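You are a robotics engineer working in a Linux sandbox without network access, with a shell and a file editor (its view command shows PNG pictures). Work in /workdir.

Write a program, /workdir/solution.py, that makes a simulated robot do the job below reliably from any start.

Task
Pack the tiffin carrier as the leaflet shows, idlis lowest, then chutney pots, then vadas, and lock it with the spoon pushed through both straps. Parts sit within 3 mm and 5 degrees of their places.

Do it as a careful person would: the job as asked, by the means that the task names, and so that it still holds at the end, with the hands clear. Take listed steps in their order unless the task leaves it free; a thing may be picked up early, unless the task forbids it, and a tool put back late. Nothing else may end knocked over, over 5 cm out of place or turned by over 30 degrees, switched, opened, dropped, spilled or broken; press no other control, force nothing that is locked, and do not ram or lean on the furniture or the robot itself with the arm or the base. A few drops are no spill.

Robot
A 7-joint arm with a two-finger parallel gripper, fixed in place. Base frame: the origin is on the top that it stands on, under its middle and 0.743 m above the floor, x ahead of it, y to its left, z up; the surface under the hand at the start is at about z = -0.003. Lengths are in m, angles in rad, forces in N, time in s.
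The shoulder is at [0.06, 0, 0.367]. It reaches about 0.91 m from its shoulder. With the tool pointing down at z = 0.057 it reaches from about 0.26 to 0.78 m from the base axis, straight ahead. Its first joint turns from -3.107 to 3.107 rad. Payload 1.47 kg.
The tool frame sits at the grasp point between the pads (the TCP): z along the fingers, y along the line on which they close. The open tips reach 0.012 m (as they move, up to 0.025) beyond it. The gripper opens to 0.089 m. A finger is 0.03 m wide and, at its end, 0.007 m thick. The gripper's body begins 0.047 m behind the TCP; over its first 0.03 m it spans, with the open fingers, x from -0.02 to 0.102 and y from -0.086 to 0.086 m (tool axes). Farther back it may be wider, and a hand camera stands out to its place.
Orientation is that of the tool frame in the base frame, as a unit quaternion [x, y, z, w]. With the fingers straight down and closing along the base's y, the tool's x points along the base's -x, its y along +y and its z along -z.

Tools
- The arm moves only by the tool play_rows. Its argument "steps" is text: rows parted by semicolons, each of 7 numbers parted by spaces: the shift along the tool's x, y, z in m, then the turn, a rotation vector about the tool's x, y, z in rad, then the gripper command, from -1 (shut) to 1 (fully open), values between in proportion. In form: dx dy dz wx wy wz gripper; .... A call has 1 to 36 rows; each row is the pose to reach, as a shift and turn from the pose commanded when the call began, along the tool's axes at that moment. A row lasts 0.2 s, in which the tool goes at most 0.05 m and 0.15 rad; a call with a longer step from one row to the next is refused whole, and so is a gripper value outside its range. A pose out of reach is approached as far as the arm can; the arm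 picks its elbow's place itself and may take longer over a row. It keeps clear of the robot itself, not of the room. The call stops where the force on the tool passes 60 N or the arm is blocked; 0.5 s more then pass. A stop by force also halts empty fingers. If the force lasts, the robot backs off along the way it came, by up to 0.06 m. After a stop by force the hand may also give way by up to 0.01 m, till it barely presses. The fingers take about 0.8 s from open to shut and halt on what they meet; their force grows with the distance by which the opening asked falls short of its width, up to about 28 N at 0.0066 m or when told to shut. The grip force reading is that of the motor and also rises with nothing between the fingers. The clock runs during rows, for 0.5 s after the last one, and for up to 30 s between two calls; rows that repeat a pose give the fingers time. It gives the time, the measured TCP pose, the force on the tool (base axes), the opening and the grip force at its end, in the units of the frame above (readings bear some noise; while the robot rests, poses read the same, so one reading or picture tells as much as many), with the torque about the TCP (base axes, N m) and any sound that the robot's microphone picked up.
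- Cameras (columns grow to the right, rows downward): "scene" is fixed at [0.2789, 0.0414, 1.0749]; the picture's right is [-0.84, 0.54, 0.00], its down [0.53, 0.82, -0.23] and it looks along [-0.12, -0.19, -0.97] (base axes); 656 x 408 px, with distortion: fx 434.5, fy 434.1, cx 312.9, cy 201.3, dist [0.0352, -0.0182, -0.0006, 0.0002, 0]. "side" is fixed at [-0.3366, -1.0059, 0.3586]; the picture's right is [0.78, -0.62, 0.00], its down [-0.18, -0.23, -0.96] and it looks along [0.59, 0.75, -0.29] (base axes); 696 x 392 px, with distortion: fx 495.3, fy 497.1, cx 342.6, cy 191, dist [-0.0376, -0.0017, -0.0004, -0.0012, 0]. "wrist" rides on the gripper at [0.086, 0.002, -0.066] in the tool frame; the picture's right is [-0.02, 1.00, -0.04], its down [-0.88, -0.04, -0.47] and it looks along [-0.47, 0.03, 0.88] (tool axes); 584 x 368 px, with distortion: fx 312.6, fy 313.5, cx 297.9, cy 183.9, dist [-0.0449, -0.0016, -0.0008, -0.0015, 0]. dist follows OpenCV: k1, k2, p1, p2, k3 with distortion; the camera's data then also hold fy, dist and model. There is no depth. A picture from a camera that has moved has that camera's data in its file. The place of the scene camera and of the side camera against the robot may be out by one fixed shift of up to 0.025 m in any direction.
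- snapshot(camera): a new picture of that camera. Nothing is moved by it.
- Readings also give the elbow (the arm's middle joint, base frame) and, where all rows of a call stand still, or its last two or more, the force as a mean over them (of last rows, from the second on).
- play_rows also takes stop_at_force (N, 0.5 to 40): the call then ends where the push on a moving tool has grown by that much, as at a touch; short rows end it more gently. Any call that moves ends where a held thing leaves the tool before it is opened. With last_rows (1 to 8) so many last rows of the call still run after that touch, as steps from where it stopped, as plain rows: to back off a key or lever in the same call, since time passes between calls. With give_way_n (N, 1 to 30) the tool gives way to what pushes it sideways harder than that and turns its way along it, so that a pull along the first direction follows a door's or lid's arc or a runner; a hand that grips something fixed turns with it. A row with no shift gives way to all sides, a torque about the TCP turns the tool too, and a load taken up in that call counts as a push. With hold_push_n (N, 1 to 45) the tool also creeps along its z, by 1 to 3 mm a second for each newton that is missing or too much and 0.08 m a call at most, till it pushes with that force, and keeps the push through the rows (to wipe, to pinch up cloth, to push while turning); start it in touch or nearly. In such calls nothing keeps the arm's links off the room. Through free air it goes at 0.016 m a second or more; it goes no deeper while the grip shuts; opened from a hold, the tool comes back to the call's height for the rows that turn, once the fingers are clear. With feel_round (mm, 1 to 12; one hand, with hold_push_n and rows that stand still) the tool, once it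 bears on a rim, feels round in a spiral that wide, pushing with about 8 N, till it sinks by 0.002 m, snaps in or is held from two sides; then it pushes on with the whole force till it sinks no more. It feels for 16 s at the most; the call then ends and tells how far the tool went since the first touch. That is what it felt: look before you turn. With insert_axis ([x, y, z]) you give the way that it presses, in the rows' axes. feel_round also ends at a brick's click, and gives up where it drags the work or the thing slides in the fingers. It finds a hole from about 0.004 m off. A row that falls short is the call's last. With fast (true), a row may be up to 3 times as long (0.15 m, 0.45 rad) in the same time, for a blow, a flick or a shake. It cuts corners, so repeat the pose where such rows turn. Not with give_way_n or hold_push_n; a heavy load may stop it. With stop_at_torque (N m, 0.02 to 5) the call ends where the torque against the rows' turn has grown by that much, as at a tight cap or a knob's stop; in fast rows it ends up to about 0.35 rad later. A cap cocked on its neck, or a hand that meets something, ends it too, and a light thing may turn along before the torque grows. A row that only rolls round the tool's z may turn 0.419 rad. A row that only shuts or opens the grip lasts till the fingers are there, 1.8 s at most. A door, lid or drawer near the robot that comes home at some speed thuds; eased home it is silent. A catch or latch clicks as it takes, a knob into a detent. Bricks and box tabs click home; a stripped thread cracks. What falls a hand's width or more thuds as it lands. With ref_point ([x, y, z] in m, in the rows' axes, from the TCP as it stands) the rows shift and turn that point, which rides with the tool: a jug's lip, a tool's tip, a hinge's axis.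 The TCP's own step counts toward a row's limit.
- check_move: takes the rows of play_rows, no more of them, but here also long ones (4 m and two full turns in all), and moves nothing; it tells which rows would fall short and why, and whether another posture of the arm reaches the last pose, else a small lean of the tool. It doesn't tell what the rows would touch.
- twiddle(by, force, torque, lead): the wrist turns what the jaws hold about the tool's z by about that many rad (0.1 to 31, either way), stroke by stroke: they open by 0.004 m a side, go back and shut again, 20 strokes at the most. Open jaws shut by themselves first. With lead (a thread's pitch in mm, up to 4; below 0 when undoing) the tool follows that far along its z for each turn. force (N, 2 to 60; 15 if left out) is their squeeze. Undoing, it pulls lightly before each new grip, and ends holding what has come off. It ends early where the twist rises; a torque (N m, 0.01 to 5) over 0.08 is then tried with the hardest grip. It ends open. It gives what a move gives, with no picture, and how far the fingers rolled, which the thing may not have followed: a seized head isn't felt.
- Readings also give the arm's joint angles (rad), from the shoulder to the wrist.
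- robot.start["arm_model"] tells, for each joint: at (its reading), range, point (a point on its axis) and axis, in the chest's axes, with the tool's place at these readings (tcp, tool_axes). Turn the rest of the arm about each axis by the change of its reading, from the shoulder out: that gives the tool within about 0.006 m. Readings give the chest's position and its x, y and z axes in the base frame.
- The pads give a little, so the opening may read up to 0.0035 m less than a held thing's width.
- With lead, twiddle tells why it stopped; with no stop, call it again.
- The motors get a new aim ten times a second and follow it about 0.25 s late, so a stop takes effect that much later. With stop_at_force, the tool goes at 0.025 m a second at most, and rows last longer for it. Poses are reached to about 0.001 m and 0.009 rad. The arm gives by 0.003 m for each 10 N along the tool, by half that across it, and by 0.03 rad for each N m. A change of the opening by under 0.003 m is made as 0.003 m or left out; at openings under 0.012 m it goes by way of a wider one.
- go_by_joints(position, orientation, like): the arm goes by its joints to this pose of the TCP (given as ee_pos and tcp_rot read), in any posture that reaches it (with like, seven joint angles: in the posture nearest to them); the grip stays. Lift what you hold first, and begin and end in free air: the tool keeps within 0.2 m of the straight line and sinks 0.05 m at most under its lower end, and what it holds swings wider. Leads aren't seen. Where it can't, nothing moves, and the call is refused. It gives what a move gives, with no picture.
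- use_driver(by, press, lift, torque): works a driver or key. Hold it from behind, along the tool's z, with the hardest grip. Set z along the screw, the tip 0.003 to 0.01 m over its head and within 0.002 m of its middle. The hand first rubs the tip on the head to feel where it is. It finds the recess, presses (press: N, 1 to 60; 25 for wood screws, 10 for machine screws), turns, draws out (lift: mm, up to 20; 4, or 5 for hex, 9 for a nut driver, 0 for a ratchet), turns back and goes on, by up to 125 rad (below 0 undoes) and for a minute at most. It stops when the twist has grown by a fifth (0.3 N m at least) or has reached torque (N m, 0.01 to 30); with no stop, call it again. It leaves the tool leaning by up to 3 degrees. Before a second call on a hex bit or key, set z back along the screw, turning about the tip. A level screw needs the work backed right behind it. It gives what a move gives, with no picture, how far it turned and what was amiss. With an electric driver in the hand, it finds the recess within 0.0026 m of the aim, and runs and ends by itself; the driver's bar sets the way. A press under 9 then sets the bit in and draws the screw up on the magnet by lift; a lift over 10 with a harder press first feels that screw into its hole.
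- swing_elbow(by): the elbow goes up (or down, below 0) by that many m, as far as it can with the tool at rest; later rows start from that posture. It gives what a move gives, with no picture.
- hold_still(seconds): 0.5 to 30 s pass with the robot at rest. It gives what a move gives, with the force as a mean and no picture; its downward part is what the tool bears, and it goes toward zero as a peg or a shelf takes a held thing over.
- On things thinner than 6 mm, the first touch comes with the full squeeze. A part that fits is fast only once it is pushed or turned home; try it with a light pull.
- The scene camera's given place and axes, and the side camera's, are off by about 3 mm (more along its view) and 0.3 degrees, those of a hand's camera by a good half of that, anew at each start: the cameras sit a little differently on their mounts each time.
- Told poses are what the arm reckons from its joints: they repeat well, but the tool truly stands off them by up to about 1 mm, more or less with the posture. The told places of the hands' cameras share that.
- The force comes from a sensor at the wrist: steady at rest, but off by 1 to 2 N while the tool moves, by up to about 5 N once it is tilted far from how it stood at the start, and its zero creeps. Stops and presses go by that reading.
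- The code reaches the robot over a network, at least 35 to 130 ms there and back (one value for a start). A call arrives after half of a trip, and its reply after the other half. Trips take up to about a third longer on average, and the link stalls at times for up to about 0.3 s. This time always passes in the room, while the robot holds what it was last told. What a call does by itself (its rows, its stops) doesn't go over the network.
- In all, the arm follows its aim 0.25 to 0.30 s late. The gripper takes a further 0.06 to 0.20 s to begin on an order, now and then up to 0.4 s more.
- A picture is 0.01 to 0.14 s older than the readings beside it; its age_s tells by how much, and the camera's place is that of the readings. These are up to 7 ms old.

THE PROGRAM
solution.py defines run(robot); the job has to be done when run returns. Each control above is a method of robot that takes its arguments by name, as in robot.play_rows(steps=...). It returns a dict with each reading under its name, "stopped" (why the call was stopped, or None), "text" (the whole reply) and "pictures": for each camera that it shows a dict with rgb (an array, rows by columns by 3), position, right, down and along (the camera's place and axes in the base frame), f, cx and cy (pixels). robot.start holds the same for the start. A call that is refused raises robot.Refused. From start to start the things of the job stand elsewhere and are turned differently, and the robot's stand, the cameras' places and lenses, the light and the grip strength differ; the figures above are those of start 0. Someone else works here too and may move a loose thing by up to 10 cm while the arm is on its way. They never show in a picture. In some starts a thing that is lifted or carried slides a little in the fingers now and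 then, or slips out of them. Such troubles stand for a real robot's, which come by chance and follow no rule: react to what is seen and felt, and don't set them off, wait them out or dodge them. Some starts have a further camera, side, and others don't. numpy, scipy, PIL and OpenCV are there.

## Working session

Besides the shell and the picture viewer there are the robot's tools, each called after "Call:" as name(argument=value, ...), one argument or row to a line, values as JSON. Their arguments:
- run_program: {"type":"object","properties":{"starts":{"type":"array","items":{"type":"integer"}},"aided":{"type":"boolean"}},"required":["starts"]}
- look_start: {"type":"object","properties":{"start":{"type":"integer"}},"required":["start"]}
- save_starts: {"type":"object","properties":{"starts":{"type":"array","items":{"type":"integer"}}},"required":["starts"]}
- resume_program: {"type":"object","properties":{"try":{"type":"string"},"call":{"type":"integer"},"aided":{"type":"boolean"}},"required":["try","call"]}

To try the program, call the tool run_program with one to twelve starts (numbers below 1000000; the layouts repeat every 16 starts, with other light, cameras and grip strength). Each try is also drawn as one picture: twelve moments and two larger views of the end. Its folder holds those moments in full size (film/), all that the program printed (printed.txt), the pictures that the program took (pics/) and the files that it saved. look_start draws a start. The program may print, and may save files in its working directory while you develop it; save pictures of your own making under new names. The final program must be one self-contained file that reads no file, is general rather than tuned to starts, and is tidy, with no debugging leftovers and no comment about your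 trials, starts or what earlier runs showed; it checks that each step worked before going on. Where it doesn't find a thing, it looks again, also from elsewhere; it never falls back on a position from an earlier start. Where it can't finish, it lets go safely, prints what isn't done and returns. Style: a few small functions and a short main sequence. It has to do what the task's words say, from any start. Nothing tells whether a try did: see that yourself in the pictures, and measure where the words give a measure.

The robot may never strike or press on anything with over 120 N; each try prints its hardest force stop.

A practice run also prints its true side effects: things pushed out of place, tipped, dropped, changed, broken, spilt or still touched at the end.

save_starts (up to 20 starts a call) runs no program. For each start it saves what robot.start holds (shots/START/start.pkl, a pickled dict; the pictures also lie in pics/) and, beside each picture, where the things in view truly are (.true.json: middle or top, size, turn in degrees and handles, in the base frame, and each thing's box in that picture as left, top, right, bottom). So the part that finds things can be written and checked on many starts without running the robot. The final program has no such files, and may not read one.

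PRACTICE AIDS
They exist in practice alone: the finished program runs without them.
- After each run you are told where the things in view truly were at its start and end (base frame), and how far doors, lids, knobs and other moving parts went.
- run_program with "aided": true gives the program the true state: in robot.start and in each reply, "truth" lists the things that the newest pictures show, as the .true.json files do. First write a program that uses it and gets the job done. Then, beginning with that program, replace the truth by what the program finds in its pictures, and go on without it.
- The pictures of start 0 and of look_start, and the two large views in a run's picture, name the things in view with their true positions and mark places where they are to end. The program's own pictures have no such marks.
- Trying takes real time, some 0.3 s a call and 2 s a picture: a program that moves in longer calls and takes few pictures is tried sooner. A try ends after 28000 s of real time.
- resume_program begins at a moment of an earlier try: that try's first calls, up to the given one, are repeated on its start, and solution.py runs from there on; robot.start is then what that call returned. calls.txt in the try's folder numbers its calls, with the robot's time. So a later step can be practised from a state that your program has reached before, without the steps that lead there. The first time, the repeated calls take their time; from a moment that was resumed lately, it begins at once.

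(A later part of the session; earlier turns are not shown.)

```bash
cd /workdir && wc -l src/*.py && cat src/task.py
```

```text
  134 src/aided1.py
  143 src/bench.py
   64 src/dbg.py
   23 src/exp.py
  305 src/motion.py
  111 src/shapes.py
  376 src/task.py
  281 src/vision.py
 1437 total


Grasp = namedtuple("Grasp", "ahead side height lean width turns")
Plan = namedtuple("Plan", "cost thing grasp pick_turn spare put_turn drop")
LAYERS = (("idli", 33, (45, 135, 225, 315)), ("pot", 31, (30, 150, 270)), ("vada", 31, (30, 150, 270)))
STRAP_TOP, LOCKED, DRAWN, TIP = 175, np.array([103, 0, 148]), 160, np.array([-189, 0, 13])
SHOULDERS = {"idli": (34, 17), "vada": (38, 18.5), "pot": (24, 30)}
JIGGLE = np.vstack([np.zeros(3), 1.5 * unit([0, 180, 90, 270]), 2.8 * unit([0, 180, 90, 270, 45, 225, 135, 315])]) * MM


def steps():
    """What goes where in the frame, in the leaflet's order."""
    for level, (food, radius, angles) in enumerate(LAYERS):
        yield "tin", (4 + 40 * level) * UP
        for angle in angles:
            yield food, radius * unit(angle) + (10 + 40 * level) * UP
    yield from (("lid", 124 * UP), ("handle", 152 * UP), ("spoon", LOCKED))


def grasps(kind, scale):
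    """Ways to hold a thing: the fingertips' place from its foot, the lean, its width, the hand's turns against it."""
    turns = np.arange(0, 360, 5.0 if kind in FOOD else 10.0)
    for lean in (-14, -6, 0, 6, 12, 20) if kind in FOOD else (-15, 0, 12, 22, 33):
        slope = np.sin(np.radians(lean)) * MM
        if kind == "tin":
            yield from (Grasp(-13 * slope, side * scale, 46 * scale - 0.025, lean, 3 * scale, turns) for side in (60, -60))
        elif kind == "lid":
            yield Grasp(-6 * slope, 0, 13 * scale + 14 * abs(slope), lean, 32 * scale, turns)
        elif kind == "handle":
            yield Grasp(-14 * slope, 0, 42 * scale - 0.014, lean, 14 * scale, (0, 180))
        elif kind == "spoon":
            yield from (Grasp(-6 * slope, 0, 8 * scale + 6 * abs(slope), lean, 34 * scale, (end,)) for end in (0, 180))
        else:
            width, height = {"idli": (42, 5), "pot": (46, 14), "vada": (47, 4)}[kind]
            yield from (Grasp(ahead * MM, 0, height * scale + 6 * abs(slope), lean, width * scale, turns) for ahead in (-6, 0, 6))


def grasp_pose(p, grasp, yaw):
    pose = Pose(p + grasp.ahead * unit(yaw) + grasp.side * unit(yaw + 90) + grasp.height * UP, yaw, grasp.lean)
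    return shifted(pose, -tip_depth(grasp.width) * tool_axes(pose)[:, 2])


def alike(a, b):
    return np.linalg.norm(a.p - b.p) < 0.03 and abs(wrap(a.yaw - b.yaw)) < 20 and abs(a.lean - b.lean) < 10


class Packer:
    def __init__(self, robot):
        self.arm = Arm(robot)
        self.bench = Bench(self.arm)
        self.held, self.hold, self.origin = None, None, None
        self.tried, self.failed, self.places = None, [], {}

    def cost(self, pose, boxes, points, room):
        """Grows as the fingers or the hand lack room, with the arm's strain, and near poses that failed."""
        gaps = clearances(pose, boxes, points)
        lack = np.maximum([1 - gaps[:5].min() / room, 1 - gaps[5:].min() / 0.006], 0)
        return 10 * lack @ lack + self.arm.strain(pose) + 8 * sum(alike(pose, other) for other in self.failed)

    def best_turn(self, places, yaw, grasp, spare, points, room):
        """The cost of the turn that suits the hand best at all these places, and that turn."""
        boxes = hand_boxes(grasp.width + spare, grasp.width)
        return min((max(self.cost(grasp_pose(p, grasp, yaw + by), boxes, points, room) for p in places), by)
                   for by in grasp.turns)

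    def best_pose(self, thing, ways):
        """The pose, among these ways to meet a thing, that suits the hand best."""
        points = self.bench.obstacles(thing.p, thing)
        scored = [(*self.best_turn([thing.p], thing.yaw, grasp, 0, points, 3 * MM), grasp) for grasp in ways]
        _, by, grasp = min(scored, key=lambda s: s[0])
        log('   pose c%.1f' % _, by, np.array(grasp[:5]))  #DBG
        self.tried = grasp_pose(thing.p, grasp, thing.yaw + by)
        return self.tried

    def plan(self, things, place):
        """Which of these like things to take, and how, to bring it to the place."""
        bench, kind, puts = self.bench, things[0].kind, []
        way = np.array([bench.target(kind, place + back * unit(0)) for back in ((0, 80, DRAWN) if kind == "spoon" else (0,))])
        points = np.vstack([bench.obstacles(p, things[0]) for p in way])
        for grasp in grasps(kind, bench.scale):
            for drop in (0, 0.006, 0.01, 0.013, 0.016) if kind in SOFT else (0,):
                cost, put_turn = self.best_turn(way + drop * UP, bench.frame.yaw, grasp, 0.004, points, 2 * MM)
                puts.append((cost + 400 * drop + abs(grasp.lean) / 10, grasp, put_turn, drop))
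                if cost < 2:
                    break
        best = Plan(np.inf, *[None] * 6)
        for thing in things:
            points = bench.obstacles(thing.p, thing)
            for (put_cost, grasp, put_turn, drop), spare in itertools.product(sorted(puts, key=lambda p: p[0]), (0.014, 0.007)):
                if put_cost + 300 * (0.014 - spare) < best.cost:
                    cost, pick_turn = self.best_turn([thing.p], thing.yaw, grasp, spare, points, 3 * MM)
                    plan = Plan(cost + put_cost + 300 * (0.014 - spare), thing, grasp, pick_turn, spare, put_turn, drop)
                    best = min(best, plan, key=lambda p: p.cost)
        return best

    def choose_side(self):
        """Decides from which side the spoon will go in; the frame's x axis then points there."""
        frame, costs = self.bench.frame, {}
        for yaw in (frame.yaw, frame.yaw + 180):
            frame.axes = turn(yaw)
            costs[yaw] = self.plan(self.bench.all("spoon"), LOCKED).cost
        frame.axes = turn(min(costs, key=costs.get))
        self.bench.carrier.put(frame.p, frame.axes)
        self.bench.packed.append(frame)
        log('sides', costs)  #DBG

    def squeeze_gently(self, width, force):
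        """Shuts the fingers just far enough to hold soft food; small changes go by way of a wider opening."""
        arm, opening = self.arm, width - 0.6 * MM
        for _ in range(10):
            arm.grip(opening)
            felt = arm.squeeze()
            log('   squeeze %.1f %.2f' % ((opening - width) / MM, felt))  #DBG
            if felt > force:
                return
            arm.grip(opening + 5 * MM)
            opening -= (0.4 if felt > 0.25 else 0.7) * MM
        raise Lost("nothing is between the fingers")

    def approach(self, thing, plan):
        """Brings the open fingers round the thing, and looks at it on the way."""
        arm, bench, views = self.arm, self.bench, []
        self.tried = pose = grasp_pose(thing.p, plan.grasp, thing.yaw + plan.pick_turn)
        arm.grip(plan.grasp.width + plan.spare)
        arm.travel(shifted(pose, 0.1 * UP), pose)
        for height, step, least in ((0.03, 0.005, 0.95), (0, 0.003, 0.75)):
            views.append(bench.look())
            if not bench.track(thing, views, 0.012, least):
                raise Lost(f"the {thing.kind} is not where it was")
            pose = grasp_pose(thing.p, plan.grasp, thing.yaw + plan.pick_turn)
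            arm.move(at_height(pose, arm.p[2]))
            if arm.move(shifted(pose, height * UP), step, stop_at_force=3) and arm.p[2] > pose.p[2] + 2 * MM:
                raise Trouble(f"something is in the way of the {thing.kind}")

    def pick(self, thing, plan):
        arm, bench = self.arm, self.bench
        self.approach(thing, plan)
        if thing.kind in SOFT:
            self.squeeze_gently(plan.grasp.width, 0.7 if thing.kind == "idli" else 1.8)
        else:
            arm.grip(0.0)
        if not arm.holding() or abs(arm.gap - plan.grasp.width) > 0.006:
            raise Lost(f"the {thing.kind} is not between the fingers")
        across = arm.axes[:, 1]
        thing.p = thing.p + ((arm.p - thing.p) @ across - plan.grasp.side) * across
        if thing.kind in ("tin", "spoon"):
            bench.track(thing, [bench.look()], 0.005, 0.4)
        self.note_hold(thing)
        self.origin = arm.pose
        if thing.kind == "spoon":
            self.draw_out(thing)
        arm.move(shifted(arm.pose, 0.05 * UP), 0.01)

    def draw_out(self, spoon):
        """Lifts the spoon off its rests and draws its tip from under the robot's stand."""
        self.arm.keep_off = 0.38
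        self.arm.move(shifted(self.arm.pose, 0.016 * UP), 0.004)
        tip, along, by = self.bench.place(spoon, TIP), spoon.axes[:, 0], 0.0
        while by < 0.1 and np.all(abs(tip + by * along)[:2] < STAND[:, :2].max(0) + 0.015):
            by += 0.005
        self.arm.move(shifted(self.arm.pose, by * along), 0.01)
        self.origin = shifted(self.origin, by * along)

    def note_hold(self, thing):
        self.held, self.hold = thing, ((thing.p - self.arm.p) @ self.arm.axes, self.arm.axes.T @ thing.axes)

    def carried(self):
        """The held thing, where the hand now has it."""
        self.held.put(self.arm.p + self.arm.axes @ self.hold[0], self.arm.axes @ self.hold[1])
        return self.held

    def check_hold(self, view):
        """Makes sure that the thing is still held, and measures it anew if it has plainly slid."""
        bench, thing = self.bench, self.carried()
        if not self.arm.holding():
            raise Lost(f"the {thing.kind} slipped out of the fingers")
        before = bench.match(thing, [view])[0]
        if bench.track(thing, [view], 0.01, 0.5, 3, 0 if thing.kind in FOOD else 3) and before < 0.6 * thing.score:
            log('SLID')  #DBG
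            self.note_hold(thing)
        self.carried()

    def aim(self, place):
        """The pose of the hand that brings the held thing level to its place."""
        thing, pose = self.carried(), self.arm.pose
        spin = 0 if thing.kind in ROUND else wrap(self.bench.frame.yaw - thing.yaw, 180)
        pose = Pose(self.bench.target(thing.kind, place), pose.yaw + spin,
                    pose.lean - np.degrees(thing.axes[:, 2] @ unit(pose.yaw)))
        return shifted(pose, -tool_axes(pose) @ self.hold[0])

    def overlook(self, height, lean):
        """Looks down on the carrier from beside the fingers, and follows it."""
        arm, bench = self.arm, self.bench
        for _ in range(3):
            arm.travel(self.best_pose(bench.carrier, [Grasp(0.055, 0, height, lean, OPEN, np.arange(0, 360, 15.0))]))
            view = bench.look()
            if self.held:
                self.carried()
            if bench.track_carrier([view], 0.012):
                return view
            bench.find_carrier()
        raise Trouble("the carrier is not to be seen")

    def bring(self, place, plan, height):
        """Carries the held thing to a height over its place, and looks at both."""
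        arm, bench, kind = self.arm, self.bench, self.held.kind
        for seen in (False, True):
            self.tried = grasp_pose(bench.target(kind, place), plan.grasp, bench.frame.yaw + plan.put_turn)
            back = DRAWN * bench.scale * bench.frame.axes[:, 0] * (kind == "spoon")
            arm.travel(*[shifted(self.tried, by) for by in (height * UP, height * UP + back, back, 0)])
            view = bench.look()
            self.check_hold(view)
            if seen or bench.track_carrier([view]):
                return
            self.overlook(0.36, 0)

    def seat(self, goal):
        """Lowers the held part; where it catches, tries a little to each side."""
        arm = self.arm
        for k, offset in enumerate(JIGGLE @ self.bench.frame.axes.T):
            aim = shifted(goal, offset)
            arm.move(at_height(aim, arm.p[2]))
            if arm.p[2] < goal.p[2] + 0.04 or not arm.move(shifted(aim, 0.012 * UP), 0.004, stop_at_force=3):
                arm.move(shifted(aim, -0.005 * UP), 0.0012, stop_at_force=3)
            log('seat', (arm.p[2] - goal.p[2]) / MM)  #DBG
            if arm.p[2] < goal.p[2] + (2.2 + k / 8) * MM:
                return
            arm.move(shifted(arm.pose, 0.005 * UP))
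        raise Trouble(f"the {self.held.kind} does not seat")

    def put(self, place, plan):
        arm = self.arm
        over = (STRAP_TOP - place[2]) * self.bench.scale
        self.bring(place, plan, over + 0.03)
        goal = self.aim(place)
        arm.move(shifted(goal, (over + 0.012) * UP), 0.005)
        if self.held.kind in FOOD:
            goal = shifted(goal, (plan.drop + 0.5 * MM) * UP)
            if arm.ease(shifted(goal, 0.02 * UP), 2.5, 0.005) > 0.003:
                raise Trouble(f"the {self.held.kind} does not go in")
            arm.move(goal, 0.0015, stop_at_force=1.5)
            self.bench.look(); log('LOW %.1f' % ((arm.p - goal.p)[2] / MM), true_of(self.carried()))  #DBG
        else:
            self.seat(goal)
        self.let_go()

    def level_spoon(self, place):
        """Feels the near strap's top with the spoon's tip, to learn how far the tip droops."""
        arm, bench = self.arm, self.bench
        for height, step in ((75, 0.02), (26, 0.005)):
            arm.move(self.aim(place + [146, 0, height]), step, stop_at_force=2)
        if not arm.touch(0.45, 0.022):
            raise Trouble("the spoon's tip misses the strap")
        spoon = self.carried()
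        droop = bench.local(bench.frame, bench.place(spoon, TIP))[2] - STRAP_TOP - 1.5
        log('DROOP %.1f' % droop)  #DBG
        spoon.axes = spoon.axes @ Rotation.from_rotvec([0, droop / TIP[0], 0]).as_matrix()
        self.note_hold(spoon)
        for back in (146, DRAWN):
            arm.move(self.aim(place + [back, 0, 24]), 0.005)

    def thread(self, place, plan):
        """Pushes the spoon through both straps; where it catches, draws back and tries higher, lower and aside."""
        arm, bench = self.arm, self.bench
        self.bring(place, plan, 0.075)
        self.level_spoon(place)
        for y, z in ((0, 0), (0, 2), (0, -2), (3, 0), (-3, 0), (0, 4), (0, -4)):
            arm.move(self.aim(place + [DRAWN, y, z]), 0.005, stop_at_force=3)
            left = arm.ease(self.aim(place + [8, y, z]), 1.4)
            log('PUSH', y, z, '%.1f' % (left / MM))  #DBG
            bench.track_carrier([bench.look()], 0.02)
            if left < 0.003 and arm.ease(self.aim(place), 1.4) < 0.002:
                return self.let_go()
            arm.move(self.aim(place + [DRAWN, y, z]), 0.005)
        raise Trouble("the spoon does not go through the straps")

    def let_go(self):
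        arm, narrow = self.arm, not self.held or self.carried().kind in FOOD
        self.held, arm.keep_off = None, 0.28
        arm.grip(min(arm.gap + (0.0045 if narrow else 0.012), OPEN))
        arm.rest()
        if narrow and self.last_thing: self.bench.look(); log('FELL', true_of(self.last_thing))  #DBG
        self.rise()

    def rise(self):
        arm = self.arm
        arm.move(shifted(arm.pose, 0.03 * UP), 0.01)
        arm.move(at_height(arm.pose, max(CLEAR_Z, arm.p[2] + 0.03)))
        arm.grip(OPEN)

    def inspect(self, things):
        """Looks into the carrier; returns how far each of the things is from its place."""
        bench, floor = self.bench, self.places[things[0]][2] * self.bench.scale
        view = self.overlook(floor + 0.09 if things[0].kind in FOOD else 0.245, 18)
        for part in [bench.frame] + [part for part in bench.packed if part.kind == "tin"][-1:]:
            bench.track(part, [view], 0.001, 0.7)
        for thing in things:
            thing.put(thing.p * FLAT + bench.target(thing.kind, self.places[thing]) * UP, turn(thing.yaw))
            if not bench.track(thing, [view], 0.012, 0.7) and thing not in bench.packed:
                raise Lost(f"the {thing.kind} is not where it was put")
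            if thing.kind == "idli":
                bench.fit_crease(thing, view)
            result(bench, thing, self.places[thing], thing.p - bench.target(thing.kind, self.places[thing]))  #DBG
        return [thing.p - bench.target(thing.kind, self.places[thing]) for thing in things]

    def nudge(self, food, by):
        """Slides food along the tin's floor, with the fingertips set lightly on its top."""
        arm, (width, height) = self.arm, np.multiply(SHOULDERS[food.kind], self.bench.scale)
        log('NUDGE', food.kind, np.round(by / MM, 1))  #DBG
        pose = self.best_pose(food, [Grasp(ahead * MM, 0, height, 0, width, np.arange(0, 360, 5.0)) for ahead in (0, -4, 4)])
        arm.grip(width)
        arm.travel(at_height(pose, CLEAR_Z), pose)
        if not arm.move(shifted(pose, 0.005 * UP), 0.005, stop_at_force=2) and arm.touch(1.0, 0.012):
            arm.move(shifted(arm.pose, by * FLAT), 0.001)
        self.rise()

    def correct(self, thing):
        """Checks the thing's place, and slides it and the food beside it to where they belong."""
        layer = [other for other in self.bench.packed if other.kind == thing.kind and other.kind in FOOD] + [thing]
        for _ in range(8):
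            off, worst = max(zip(self.inspect(layer), layer), key=lambda pair: span(pair[0]))
            if span(off) < 1.8 * MM or thing.kind not in FOOD:
                break
            self.nudge(worst, -off)
        if span(off) > 3 * MM:
            print(f"Not done: the {worst.kind} sits {span(off) / MM:.0f} mm from its place")

    def set_down(self):
        """Brings back what is still held, and clears the hand."""
        arm = self.arm
        if self.held and arm.holding():
            arm.travel(shifted(self.origin, 0.05 * UP), self.origin)
            arm.move(self.origin, 0.002, stop_at_force=2)
        self.let_go()

    def pack(self, kind, place):
        bench = self.bench
        choice = [thing for thing in bench.all(kind) if thing not in bench.packed]
        for _ in range(6):
            plan = self.plan(choice, place)
            thing, self.places[plan.thing] = plan.thing, place
            self.last_thing = thing; save_state(self)  #DBG
            log('PLAN', thing, 'c%.1f' % plan.cost, np.array(plan.grasp[:5]), np.array(plan[3:]))  #DBG
            try:
                self.pick(thing, plan)
                (self.thread if kind == "spoon" else self.put)(place, plan)
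                self.correct(thing)
                return bench.packed.append(thing)
            except Trouble as trouble:
                print(f"Starting over with the {kind}: {trouble}")
                log('TROUBLE', trouble)  #DBG
                self.failed += [] if isinstance(trouble, Lost) else [self.tried]
                here = self.arm.p
                self.set_down()
                bench.find_again(thing, [thing.p, here, bench.frame.p])
            if span(thing.p - bench.frame.p) < 0.07:
                choice = [thing]
        raise Trouble(f"the {kind} does not get into place")


def run(robot):
    packer, todo = Packer(robot), list(steps())
    todo = todo[:LIMIT]  #DBG
    try:
        packer.bench.survey()
        report(packer.bench)  #DBG
        packer.choose_side()
        while todo:
            packer.pack(*todo[0])
            todo.pop(0)
        packer.rise()
    except (Trouble, robot.Refused) as trouble:
        log('GAVEUP', traceback.format_exc())  #DBG
        print(f"Stopped, as {trouble}. Not packed: " + ", ".join(kind for kind, _ in todo))
        with contextlib.suppress(Trouble, robot.Refused):
            packer.set_down()
```

```bash
cd /workdir && cat src/bench.py
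```

```text
COUNTS = {"pot": 3, "vada": 3, "tin": 3, "frame": 1, "lid": 1, "handle": 1, "spoon": 1, "idli": 4}
TRAY_FLOOR = 4 * MM
STAND = np.vstack([box(-147, 147, 141, z, 40, 40) for z in (45, 65, 85, 100)] +
                  [ring(80, z, 24, x=60) for z in range(100, 450, 25)])[:, :3] * MM


class Bench(Eyes):
    """Where everything on the table is."""

    def __init__(self, arm):
        super().__init__(arm)
        self.table, self.trays, self.carrier = 0.0, [], Thing("frame", UP)
        self.packed = self.carrier.parts

    @property
    def frame(self):
        return self.all("frame")[0]

    def middle(self, *kinds):
        return np.mean([thing.p for thing in self.all(*kinds)], 0) * FLAT + self.table * UP

    def missing(self):
        return [kind for kind, count in COUNTS.items() if len(self.all(kind)) < count]

    def add(self, kinds, views, centre, radius):
        """Adds what is missing of these kinds and shows in the views."""
        for kind in kinds:
            if kind in self.missing():
                self.things += self.find(kind, views, centre + 2 * MM * UP, radius, COUNTS[kind] - len(self.all(kind)))

    def calibrate(self, views):
        for _ in range(2):
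            self.fit(self.all(*COUNTS), views, (5, 5, 0, 2), calibrate=True)
        if self.all("pot", "tin"):
            self.table = np.median([thing.p[2] for thing in self.all("pot", "tin")]) - TRAY_FLOOR

    def survey(self):
        """Looks from above where the scene camera points, then above the trays, then round about."""
        camera = self.arm.robot.start["pictures"]["scene"]
        aim = camera["position"] - np.multiply(camera["along"], camera["position"][2] / camera["along"][2])
        self.arm.grip(OPEN)
        views = self.look_round(aim)
        self.find_mount(views)
        spots = []
        for kinds in (("pot", "vada"), ("tin", "frame")):
            self.add(kinds, views, aim + self.table * UP, 0.55)
            spots.append(self.middle(kinds[0]) if self.all(kinds[0]) else 2 * aim - np.mean([aim] + spots, 0))
            views += self.look_round(spots[-1])
            self.calibrate(views)
        nearer = -0.12 * unit(self.arm.bearing(aim))
        for spot in spots + [aim]:
            self.take_stock(views, aim + self.table * UP)
            if not self.missing():
                return
            views += self.look_round(spot + nearer)
        raise Trouble("not found: " + ", ".join(self.missing()))

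    def take_stock(self, views, centre):
        self.things = []
        self.add(("pot", "vada", "tin", "frame"), views, centre, 0.55)
        self.calibrate(views)
        if self.all("frame") and self.all("pot") and self.all("tin"):
            food, tins = self.middle("pot", "vada"), self.middle("tin")
            self.things += self.search("leaflet", views, self.middle("frame"), 0.3, 0.01, np.arange(0, 360, 3.0))
            self.add(("spoon",), views, food, 0.2)
            self.add(COUNTS, views, centre, 0.55)
            self.calibrate(views)
            self.trays = [self.find_tray(views, p) for p in (food, tins)]
            for thing in self.things:
                self.settle(thing)

    def obstacles(self, near, skip):
        """Points on all that the hand could touch near a place."""
        others = [thing for thing in self.things if thing is not skip]
        points = [STAND] + [self.place(thing, SHAPES[thing.kind].body) for thing in others]
        for rims in self.trays:
            along = np.vstack([self.place(rim, line((x, -250, 13), (x, 250, 13), 100)[:, :3]) for rim in rims for x in (0, -6)])
            points.append(along[np.all([self.local(rim, along)[:, 0] < 1 for rim in rims], 0)])
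        points = np.vstack(points)
        return points[span(points - near) < 0.07 + 3 * np.maximum(points[:, 2] - near[2], 0) + 0.06 * (skip.kind == "tin")]

    def ground(self, p):
        """Height of the tray's floor or of the table under a point."""
        on_tray = any(all(self.local(rim, p)[0] < 0 for rim in rims) for rims in self.trays)
        return self.table + TRAY_FLOOR * on_tray

    def settle(self, thing):
        """Takes the known height of the ground for a thing that stands on it."""
        if abs(thing.p[2] - self.ground(thing.p)) < 3 * MM:
            thing.p = thing.p * FLAT + self.ground(thing.p) * UP

    def track(self, thing, views, radius, least, rise=0.2, tilt=0):
        """Follows a thing that should be about where it was; tells whether it is."""
        p, axes = thing.p, thing.axes
        shifts = square(radius, MM)
        was = self.match(thing, views[-1:])[0]  #DBG
        thing.put(p + shifts[np.argmax(self.match(thing, views[-1:], shifts) - 8 * span(shifts))], axes)
        self.fit([thing], views, (3, rise, tilt, 0 if thing.kind in ROUND else 2))
        thing.score = self.match(thing, views[-1:])[0]
        found = thing.score > least * TELLS[thing.kind][3]
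        log('track' if found else 'LOST', thing, 'by', np.round((thing.p - p) / MM, 1), true_of(thing), 'was%.2f' % was, '+%d' % len(thing.parts))  #DBG
        if not found:
            thing.put(p, axes)
        return found

    def track_carrier(self, views, radius=0.008):
        """Follows the frame with all that is in it."""
        self.carrier.p, self.carrier.axes = self.frame.p, self.frame.axes
        return self.track(self.carrier, views, radius, 0.5)

    def find_carrier(self):
        """Looks round for the frame with all that is in it."""
        views, carrier, shifts = self.look_round(self.frame.p), self.carrier, square(0.12, 0.003)
        p, scores = carrier.p + shifts[self.match(carrier, views, shifts).argmax()], {}
        for yaw in carrier.yaw + np.arange(-90, 90, 2):
            carrier.put(p, turn(yaw))
            scores[yaw] = self.match(carrier, views)[0]
        carrier.put(p, turn(max(scores, key=scores.get)))
        log('find_carrier', carrier, max(scores.values()), true_of(carrier))  #DBG

    def target(self, kind, place):
        """Where a thing's foot is to end; it goes part of the way with the tin below."""
        tins = [thing for thing in self.packed if thing.kind == "tin" and self.local(self.frame, thing.p)[2] < place[2] - 3]
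        play = (tins[-1].p - self.frame.p) * FLAT if tins and kind in ROUND else 0
        return self.place(self.frame, place) + play / 2

    def find_again(self, thing, spots):
        """Looks round above each spot till the thing is found."""
        levels = [self.table + 2 * MM] + [tin.p[2] + 6 * self.scale for tin in self.packed if tin.kind == "tin"][-1:]
        self.things.remove(thing)
        for spot in spots:
            views = self.look_round(spot)
            found = [t for z in levels for t in self.find(thing.kind, views, spot * FLAT + z * UP, 0.22)]
            log('find_again', found)  #DBG
            if found:
                best = max(found, key=lambda t: t.score)
                thing.put(best.p, best.axes)
                self.settle(thing)
                self.things.append(thing)
                return
        raise Lost(f"the {thing.kind} is not to be found")
```

```bash
cd /workdir && cat src/motion.py src/shapes.py
```

```text
import contextlib
import itertools
from collections import namedtuple

import cv2
import numpy as np
from scipy.spatial.transform import Rotation

MM = 0.001
UP = np.array([0.0, 0.0, 1.0])
FLAT = np.array([1.0, 1.0, 0.0])
OPEN = 0.089
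HAND = 0.247
CLEAR_Z = 0.25
TRAVEL_Z = 0.33

Pose = namedtuple("Pose", "p yaw lean")


class Trouble(Exception):
    """A step did not work."""


class Lost(Trouble):
    """A thing is not where it was."""


def unit(degrees):
    a = np.radians(degrees)
    return np.stack([np.cos(a), np.sin(a), np.zeros_like(a)], -1)


def heading(v):
    return np.degrees(np.arctan2(v[..., 1], v[..., 0]))


def wrap(degrees, period=360.0):
    return (degrees + period / 2) % period - period / 2


def span(v):
    """Horizontal length."""
    return np.hypot(v[..., 0], v[..., 1])


def turn(yaw):
    return np.array([unit(yaw), unit(yaw + 90), UP]).T


def tool_axes(pose):
    """The hand's camera looks toward yaw; lean tips the top of the hand the same way."""
    u, c, s = unit(pose.yaw), np.cos(np.radians(pose.lean)), np.sin(np.radians(pose.lean))
    return np.array([s * UP - c * u, unit(pose.yaw + 90), -c * UP - s * u]).T


def shifted(pose, by):
    return pose._replace(p=pose.p + by)


def at_height(pose, z):
    return pose._replace(p=pose.p * FLAT + z * UP)


def between(a, b, step):
    """Poses along the straight way from a to b."""
    way, spin, tip = b.p - a.p, wrap(b.yaw - a.yaw), b.lean - a.lean
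    n = int(max(np.linalg.norm(way) / step, np.hypot(spin, tip) / 7)) + 1
    return [Pose(a.p + k * way, a.yaw + k * spin, a.lean + k * tip) for k in np.arange(1, n + 1) / n]


def tip_depth(gap):
    """How far the fingertips stand beyond the TCP."""
    return np.sqrt(0.055 ** 2 - (gap / 2 - 0.009) ** 2) - 0.030


def hand_boxes(gap, shut):
    """Lower and upper corners of boxes (tool axes, y mirrored) that hold the hand between two openings."""
    g, i, t = gap / 2 / MM, shut / 2 / MM, tip_depth(shut) / MM
    boxes = np.array([
        [-12.5, i, t - 42, 12.5, g + 7.5, t], [-15.7, i, t - 42, 15.7, g + 7.5, t - 2],  # fingers
        [-8, i, t - 42, 8, g + 14, t - 9], [-15, 0, -70, 15, g + 14, t - 39],
        [-8, 0, -70, 8, g + 20, t - 42], [-8, 0, -70, 8, g + 28, t - 49],  # links
        [-8, 0, -85, 8, g + 36, t - 56], [-8, 0, -70, 8, g + 47, t - 63],
        [-23, 0, -150, 23, 51, -47], [-29, 0, -150, 29, 38, -55], [-38, 0, -150, 38, 20, -90],  # body
        [-61, 0, -120, 0, 16, -83], [0, 0, -128, 85, 9, -85], [70, 0, -106, 115, 20, -58],  # box, stalk, camera
        [-42, 0, -330, 42, 28, -150], [-28, 0, -330, 28, 57, -152]])  # wrist
    return boxes[:, :3] * MM, boxes[:, 3:] * MM


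def clearances(pose, boxes, points):
    """Least distance from the points to each box of the hand."""
    q = (points - pose.p) @ tool_axes(pose)
    q[:, 1] = abs(q[:, 1])
    q = q[(abs(q[:, 0] - 0.02) < 0.1) & (q[:, 1] < 0.1)].T
    out = [np.maximum(low[:, None] - v, v - high[:, None]) for low, high, v in zip(boxes[0].T, boxes[1].T, q)]
    return np.maximum(np.maximum(out[0], out[1]), out[2]).min(1, initial=0.02)


class Arm:
    def __init__(self, robot):
        self.robot, self.last = robot, robot.start
        self.model = {key: np.array(value) for key, value in robot.start["arm_model"].items()}
        self.chest = np.array(robot.start["chest position"])
        self.shoulder = self.chest + self.model["point"][0]
        self.opening, self.keep_off = OPEN, 0.28

    @property
    def p(self):
        return np.array(self.last["ee_pos"])

    @property
    def axes(self):
        return Rotation.from_quat(self.last["tcp_rot"]).as_matrix()

    @property
    def pose(self):
        axes = self.axes
        return Pose(self.p, heading(axes[:, 1]) - 90, np.degrees(np.arctan2(axes[2, 0], -axes[2, 2])))

    @property
    def gap(self):
        return self.last["finger_gap"]

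    def squeeze(self):
        """The mean of a few readings of the grip force."""
        forces = []
        for _ in range(4):
            self.rest()
            forces.append(self.last["finger_force"])
        return np.mean(forces)

    def holding(self):
        return self.gap > 1.5 * MM and (self.last["finger_force"] > 0.7 or self.squeeze() > 0.25)

    def bearing(self, p):
        return heading(p - self.shoulder)

    def stretch(self, pose):
        """Distance from the shoulder to the wrist; the arm is straight at 0.648."""
        z = tool_axes(pose)[:, 2]
        v = pose.p - HAND * z - self.shoulder
        return np.hypot(v @ z, np.linalg.norm(v - (v @ z) * z) - 0.076)

    def twist(self, pose):
        """Angle of the last joint with the elbow up, in degrees."""
        return wrap(180 + self.bearing(pose.p - HAND * tool_axes(pose)[:, 2]) - pose.yaw)

    def strain(self, pose):
        """How awkward a pose is for the arm: 0 if easy, 10 or more if hardly within reach."""
        radius = span(pose.p - HAND * tool_axes(pose)[:, 2] - self.shoulder)
        free_twist = 80 if span(pose.p - self.shoulder) < 0.23 else 150
        stretch, twist = max(self.stretch(pose), self.stretch(shifted(pose, 0.1 * UP))), abs(self.twist(pose))
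        excess = [(0.27 - radius) * 12, (0.22 - radius) * 50, (0.2 - radius) * 600, (stretch - 0.625) * 1000,
                  (twist - free_twist) / 30, (twist - 150) / 3, twist / 900]
        return np.maximum(excess, 0).sum()

    def forward(self, joints):
        """The tool's place and axes, and each joint's point and axis."""
        m, rot, shift, points, axes = self.model, np.eye(3), self.chest, [], []
        turns = Rotation.from_rotvec(m["axis"] * (joints - m["at"])[:, None]).as_matrix()
        for point, axis, step in zip(m["point"], m["axis"], turns):
            points.append(rot @ point + shift)
            axes.append(rot @ axis)
            shift, rot = shift + rot @ (point - step @ point), rot @ step
        return rot @ m["tcp"] + shift, rot @ m["tool_axes"].T, np.array(points), np.array(axes)

    def solve(self, pose, elbow, joints):
        """Joint angles near the given ones for a pose, with the elbow so far to the side."""
        goal = tool_axes(pose)
        side = unit(self.bearing(pose.p - HAND * goal[:, 2]) + 90)
        for _ in range(25):
            p, rot, points, axes = self.forward(joints)
            error = np.r_[pose.p - p, Rotation.from_matrix(goal @ rot.T).as_rotvec(),
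                          elbow - (points[3] - self.shoulder) @ side if elbow else -joints[2]]
            if abs(error).max() < MM:
                break
            last = np.cross(axes, points[3] - points) @ side * (np.arange(7) < 3) if elbow else np.eye(7)[2]
            jac = np.c_[np.cross(axes, p - points), axes, last].T
            joints = joints + np.clip(jac.T @ np.linalg.solve(jac @ jac.T + 1e-4 * np.eye(7), error), -0.3, 0.3)
        return joints

    def postures(self, gate, way):
        """Joint angles at the gate, those first that leave the joints most room along the way from there."""
        seed = np.array([np.radians(self.bearing(gate.p)), 0, 0, 2, 0, 1.1, np.radians(self.twist(gate))])
        found = []
        for elbow in (0, 0.16, -0.16):
            track = [self.solve(gate, elbow, self.solve(gate, 0, seed))]
            for a, b in zip([gate] + way, way):
                for pose in between(a, b, 0.06):
                    track.append(self.solve(pose, elbow, track[-1]))
            low, high = self.model["range"].T
            room = min(np.min(track - low), np.min(high - track), 0.3)
            found.append((abs(elbow) / 10 + 0.3 * (track[0][2] > 0.1) - room, track[0]))
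        return [joints for _, joints in sorted(found, key=lambda f: f[0])]

    def rows(self, poses):
        shifts = (np.array([pose.p for pose in poses]) - self.p) @ self.axes
        turns = Rotation.from_matrix([self.axes.T @ tool_axes(pose) for pose in poses]).as_rotvec()
        rows = np.c_[shifts, turns * (abs(turns).max() > 0.006), np.full(len(poses), self.opening / OPEN * 2 - 1)]
        return ";".join(" ".join(f"{v:.5f}" for v in row) for row in rows)

    def note(self, reply):
        """Keeps a move's readings; tells whether it ended early at a touch ("touch") or for no cause ("again")."""
        self.last = reply
        why = reply["stopped"] or ""
        if "left the tool" in why:
            self.rest()
            if not self.holding():
                raise Lost("it slipped out of the fingers")
            return "again"
        if "as much as was asked" in why:
            return "touch"
        if why or any(key.startswith("out of reach") for key in reply):
            raise Trouble(why or "out of reach")

    def move(self, goal, step=0.025, **options):
        """Goes in a straight line; tells whether a touch ended it."""
        for _ in range(20):
            poses = between(self.pose, goal, step)
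            ended = self.note(self.robot.play_rows(steps=self.rows(poses[:36]), **options))
            if ended == "touch" or not ended and len(poses) <= 36:
                return bool(ended)
        raise Trouble("the arm does not get there")

    def ease(self, goal, force, step=0.002):
        """Goes slowly, and on after a passing touch; returns how far from the goal it was held up."""
        left = [np.inf]
        while self.move(goal, step, stop_at_force=force):
            left.append(np.linalg.norm(goal.p - self.p))
            if left[-1] < MM or left[-2] - left[-1] < 0.004:
                return left[-1]
        return 0.0

    def touch(self, force, depth):
        """Sinks by millimetres till the hand bears on something; tells whether it does."""
        free = self.rest()[2]
        for _ in range(round(depth / MM)):
            self.move(shifted(self.pose, -MM * UP))
            log('   feel %.1f %.2f' % (self.p[2] / MM, self.last["force"][2] - free))  #DBG
            if self.rest()[2] - free > force:
                return True
        return False

    def gate(self, pose):
        """A pose high over the table from which the given one is reached."""
        out = unit(self.bearing(pose.p))
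        pose = shifted(at_height(pose, max(pose.p[2], TRAVEL_Z)), max(self.keep_off - span(pose.p - self.shoulder), 0) * out)
        while self.stretch(pose) > 0.61:
            pose = shifted(pose, -0.01 * out)
        return pose

    def travel(self, goal, *then):
        """Goes high over the table to the goal, in a posture that also reaches the poses after it."""
        if self.p[2] < CLEAR_Z and span(self.p - self.shoulder) < 0.28:
            self.move(at_height(self.pose, CLEAR_Z))
        if np.linalg.norm(self.gate(self.pose).p - self.p) > 0.01:
            self.move(self.gate(self.pose))
        gate, way = self.gate(goal), [goal]
        if goal.p[2] < CLEAR_Z and span(goal.p - self.shoulder) < 0.28:
            way.insert(0, at_height(goal, CLEAR_Z))
        ahead = way + list(then)
        if not any(self.swing(gate, joints) and self.reaches(ahead) for joints in self.postures(gate, ahead)):
            self.circle(gate)
            if not self.reaches(ahead):
                raise Trouble("out of reach")
        for pose in way:
            if np.linalg.norm(pose.p - self.p) > 0.003:
                self.move(pose)

    def circle(self, goal):
        """Goes round the shoulder by rows, without winding the last joint past its stop."""
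        here = self.pose
        bearings, radii = self.bearing(np.array([here.p, goal.p])), span(np.array([here.p, goal.p]) - self.shoulder)
        sweep = wrap(bearings[1] - bearings[0])
        spin = sweep + self.twist(here) - self.twist(goal)
        spin += wrap(goal.yaw - here.yaw - spin)
        for k in np.arange(1, 7) / 6:
            p = self.shoulder + (radii[0] + k * (radii[1] - radii[0])) * unit(bearings[0] + k * sweep)
            pose = Pose(p, here.yaw + k * spin, here.lean + k * (goal.lean - here.lean))
            self.move(at_height(pose, goal.p[2]))

    def reaches(self, way):
        poses = [q for a, b in zip([self.pose] + way, way) for q in between(a, b, 0.025)]
        return "would fall short" not in self.robot.check_move(steps=self.rows(poses[:36]))

    def swing(self, pose, joints):
        """Goes by the joints; tells whether there was a way."""
        try:
            for _ in range(5):
                if not self.note(self.robot.go_by_joints(
                        position=pose.p.tolist(), like=joints.tolist(),
                        orientation=Rotation.from_matrix(tool_axes(pose)).as_quat().tolist())):
                    return True
        except self.robot.Refused:
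            pass
        return False

    def grip(self, opening):
        self.opening = opening
        self.last = self.robot.play_rows(steps=f"0 0 0 0 0 0 {opening / OPEN * 2 - 1:.5f}")

    def rest(self, seconds=0.5):
        """Stands still; returns the mean force."""
        self.last = self.robot.hold_still(seconds=seconds)
        return np.array(self.last.get("mean force", self.last["force"]))


# Shapes are in nominal millimetres from the middle of a thing's foot; the true scale is measured.
# An edge is a set of rows: point, direction, the half widths of its rounding, and the side it is seen from.
BOTH, NEAR, FAR = 0, 1, -1
BINS = 12
RED, BROWN, PALE, DARK, LIGHT, GREEN, HOLE, PRINT = range(BINS, BINS + 8)
Shape = namedtuple("Shape", "edges patches body")


def ring(r, z, n=48, side=BOTH, rounding=(0, 0), x=0, squash=1.0):
    out, along = unit(np.arange(n) * 360 / n), unit(np.arange(n) * 360 / n + 90) * [1, squash, 1]
    return np.c_[r * out * [1, squash, 1] + [x, 0, z], along / span(along)[:, None], np.tile([*rounding, side], (n, 1))]


def line(a, b, n, side=BOTH, rounding=(0, 0)):
    way = np.subtract(b, a)
    return np.c_[a + (np.arange(n)[:, None] + 0.5) / n * way,
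                 np.tile([*way / np.linalg.norm(way), *rounding, side], (n, 1))]


def box(x0, x1, y, z, nx, ny, side=BOTH):
    corners = [(x0, -y, z), (x1, -y, z), (x1, y, z), (x0, y, z), (x0, -y, z)]
    return np.vstack([line(a, b, n, side) for a, b, n in zip(corners, corners[1:], (nx, ny, nx, ny))])


def twice(*edges):
    """The edges and their copies half a turn round."""
    edges = np.vstack(edges)
    return np.vstack([edges, edges * [-1, -1, 1, -1, -1, 1, 1, 1, 1]])


def open_fingers(grow):
    """Their outline as the hand's camera sees it, in the tool's axes."""
    tip, far, side = 11.7 + 1.5 * grow, -15.3 - 1.5 * grow, 51.9 + grow
    one = np.vstack([line((-10, 44.8, tip), (10, 44.8, tip), 10), line((far, 44.8, 5), (far, 44.8, -17), 8),
                     line((15.3, side, 6), (15.3, side, -3), 8), line((14.1, 47, tip), (14.1, 50, tip), 6)])
    return np.vstack([one, one * [1, -1, 1, 1, -1, 1, 1, 1, 1]])


def shape(edges, patches=(), body=()):
    patches = [np.c_[edge[:, :3], np.full(len(edge), colour)] for colour, edge in patches]
    return Shape(np.vstack(edges), np.vstack([np.zeros((0, 4)), *patches]), np.vstack(body or edges)[:, :3])


BASE = np.vstack([ring(67.3, 3.5), ring(61.2, 8.5, 32), ring(58, 4.5, 32, FAR)])
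BOWL = ring(23, 14, 40, squash=17 / 23)
GRIP = twice(line((-34, 0, 42), (34, 0, 42), 12, rounding=(7, 7)), line((36, -5, 44), (36, 5, 44), 3))
SOFT, FOOD = ("idli", "vada"), ("idli", "vada", "pot")
ROUND = {"tin": (60, 46), "lid": (62, 9), "idli": (21, 17), "vada": (23, 16), "pot": (23, 30)}
SHAPES = {
    "tin": shape([ring(61.8, 45, rounding=(0.2, 1)), ring(59.4, 45.7, 24), ring(59.2, 6.6, 32, FAR), ring(61.5, 6.7, 32, NEAR)],
                 body=[ring(r, z, 100) for r in (58.5, 62) for z in (46, 34, 22)]),
    "lid": shape([ring(62.1, 6.7, 64, rounding=(0.2, 1.1)), ring(15, 27, 24)], body=[ring(62, 9, 100), ring(14, 28, 24)]),
    "base": shape([BASE], [(GREEN, ring(73, 0, 12))]),
    "frame": shape([BASE, twice(*[line((x, y, 20), (x, y, 169), 10) for x in (64.5, 67.5) for y in (-11, 11)],
                                *[line((x, -5, 175), (x, 5, 175), 4) for x in (64.5, 67.5)])],
                   body=[twice(*[line((x, y, 0), (x, y, 178), 30) for x in (64.5, 67.5) for y in (-11, 0, 11)]),
                         ring(67, 4, 80), ring(61, 10, 80)]),
    "idli": shape([ring(14.4, 10, 32, rounding=(6.7, 7.5))], [(PALE, ring(11, 18, 10))],
                  [ring(21, 10, 36), ring(20.5, 13.3, 36), ring(18, 16.5, 24), ring(10, 19.5, 12)]),
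    "vada": shape([ring(14, 10, 32, rounding=(10, 10))], [(BROWN, ring(15, 19, 12)), (HOLE, ring(1, 14, 6))],
                  [ring(24, 10, 36), ring(22.5, 15, 36), ring(16, 20, 24)]),
    "pot": shape([ring(22.5, 26.2, 32, rounding=(0.2, 3.7))], [(RED, ring(15, 30, 12)), (RED, ring(2, 30, 6))],
                 [ring(23, z, 36) for z in (30, 20, 10)] + [ring(12, 30, 16)]),
    "handle": shape([box(-74, 74, 16.25, 3, 14, 5), twice(box(63.2, 68.8, 12.3, 4, 1, 4)), GRIP],
                    [(DARK, line((-33, 0, 42), (33, 0, 42), 15))],
                    [box(-74, 74, 16, 4, 30, 8), box(-42, 42, 7, 47, 20, 3), box(-52, 52, 9, 25, 20, 4)]),
    "spoon": shape([BOWL, line((-180, -4.5, 13), (-25, -4.5, 13), 24),
                    line((-25, 4.5, 13), (-180, 4.5, 13), 24)],
                   body=[BOWL, box(-189, -23, 4.5, 15, 40, 2)]),
    "bowl": shape([BOWL]),
    "grip": shape([GRIP], [(DARK, line((-33, 0, 42), (33, 0, 42), 16))]),
    "fingers": shape([open_fingers(0)], [(DARK, open_fingers(-0.8)), (LIGHT, open_fingers(0.8))]),
    "rim": shape([line((x, -100, 12), (x, 100, 12), 20) for x in (0, -4)],
                 [(GREEN, line((12, -100, 0), (12, 100, 0), 10)), (PALE, line((-3, -100, 12), (-3, 100, 12), 10))]),
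    "leaflet": shape([line((0, -200, 2), (0, 200, 2), 20)],
                     [(GREEN, line((-12, -215, 0), (-12, 215, 0), 20))] +
                     [(GREEN, line((0, y, 0), (40, y, 0), 10)) for y in (-240, 240)] +
                     [(PRINT, line((z / 2, -215, z), (z / 2, 215, z), 20)) for z in (8, 60, 120)],
                     [line((z / 2 - 5, -240, z), (z / 2 - 5, 240, z), 30) for z in range(0, 300, 15)] +
                     [line((120, -600, z), (120, 600, z), 40) for z in range(0, 600, 30)]),
}
ANY = np.zeros(1)
TELLS = {  # the part to look for, its turns, the turns of the whole, the least score
    "pot": ("pot", ANY, ANY, 0.45), "vada": ("vada", ANY, ANY, 0.48), "idli": ("idli", ANY, ANY, 0.52),
    "tin": ("tin", ANY, ANY, 0.22), "lid": ("lid", ANY, ANY, 0.27),
    "frame": ("base", ANY, np.arange(0, 180, 2.0), 0.3),
    "handle": ("grip", np.arange(0, 180, 10.0), np.arange(0, 180, 2.0), 0.3),
    "spoon": ("bowl", np.arange(0, 180, 20.0), np.arange(0, 360, 1.5), 0.35)}


class Thing:
    def __init__(self, kind, p, yaw=0.0, score=0.0):
        self.kind, self.p, self.axes, self.score = kind, np.array(p, float), turn(yaw), score
        self.parts = []

    def put(self, p, axes):
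        """Sets its place, and takes its parts along."""
        change = Rotation.from_matrix(axes @ self.axes.T).as_matrix()
        for part in self.parts:
            part.put(p + change @ (part.p - self.p), change @ part.axes)
        self.p, self.axes = p, axes

    @property
    def yaw(self):
        return heading(self.axes[:, 0])

    @property
    def tilt(self):
        return np.degrees(np.arccos(min(self.axes[2, 2], 1)))
```

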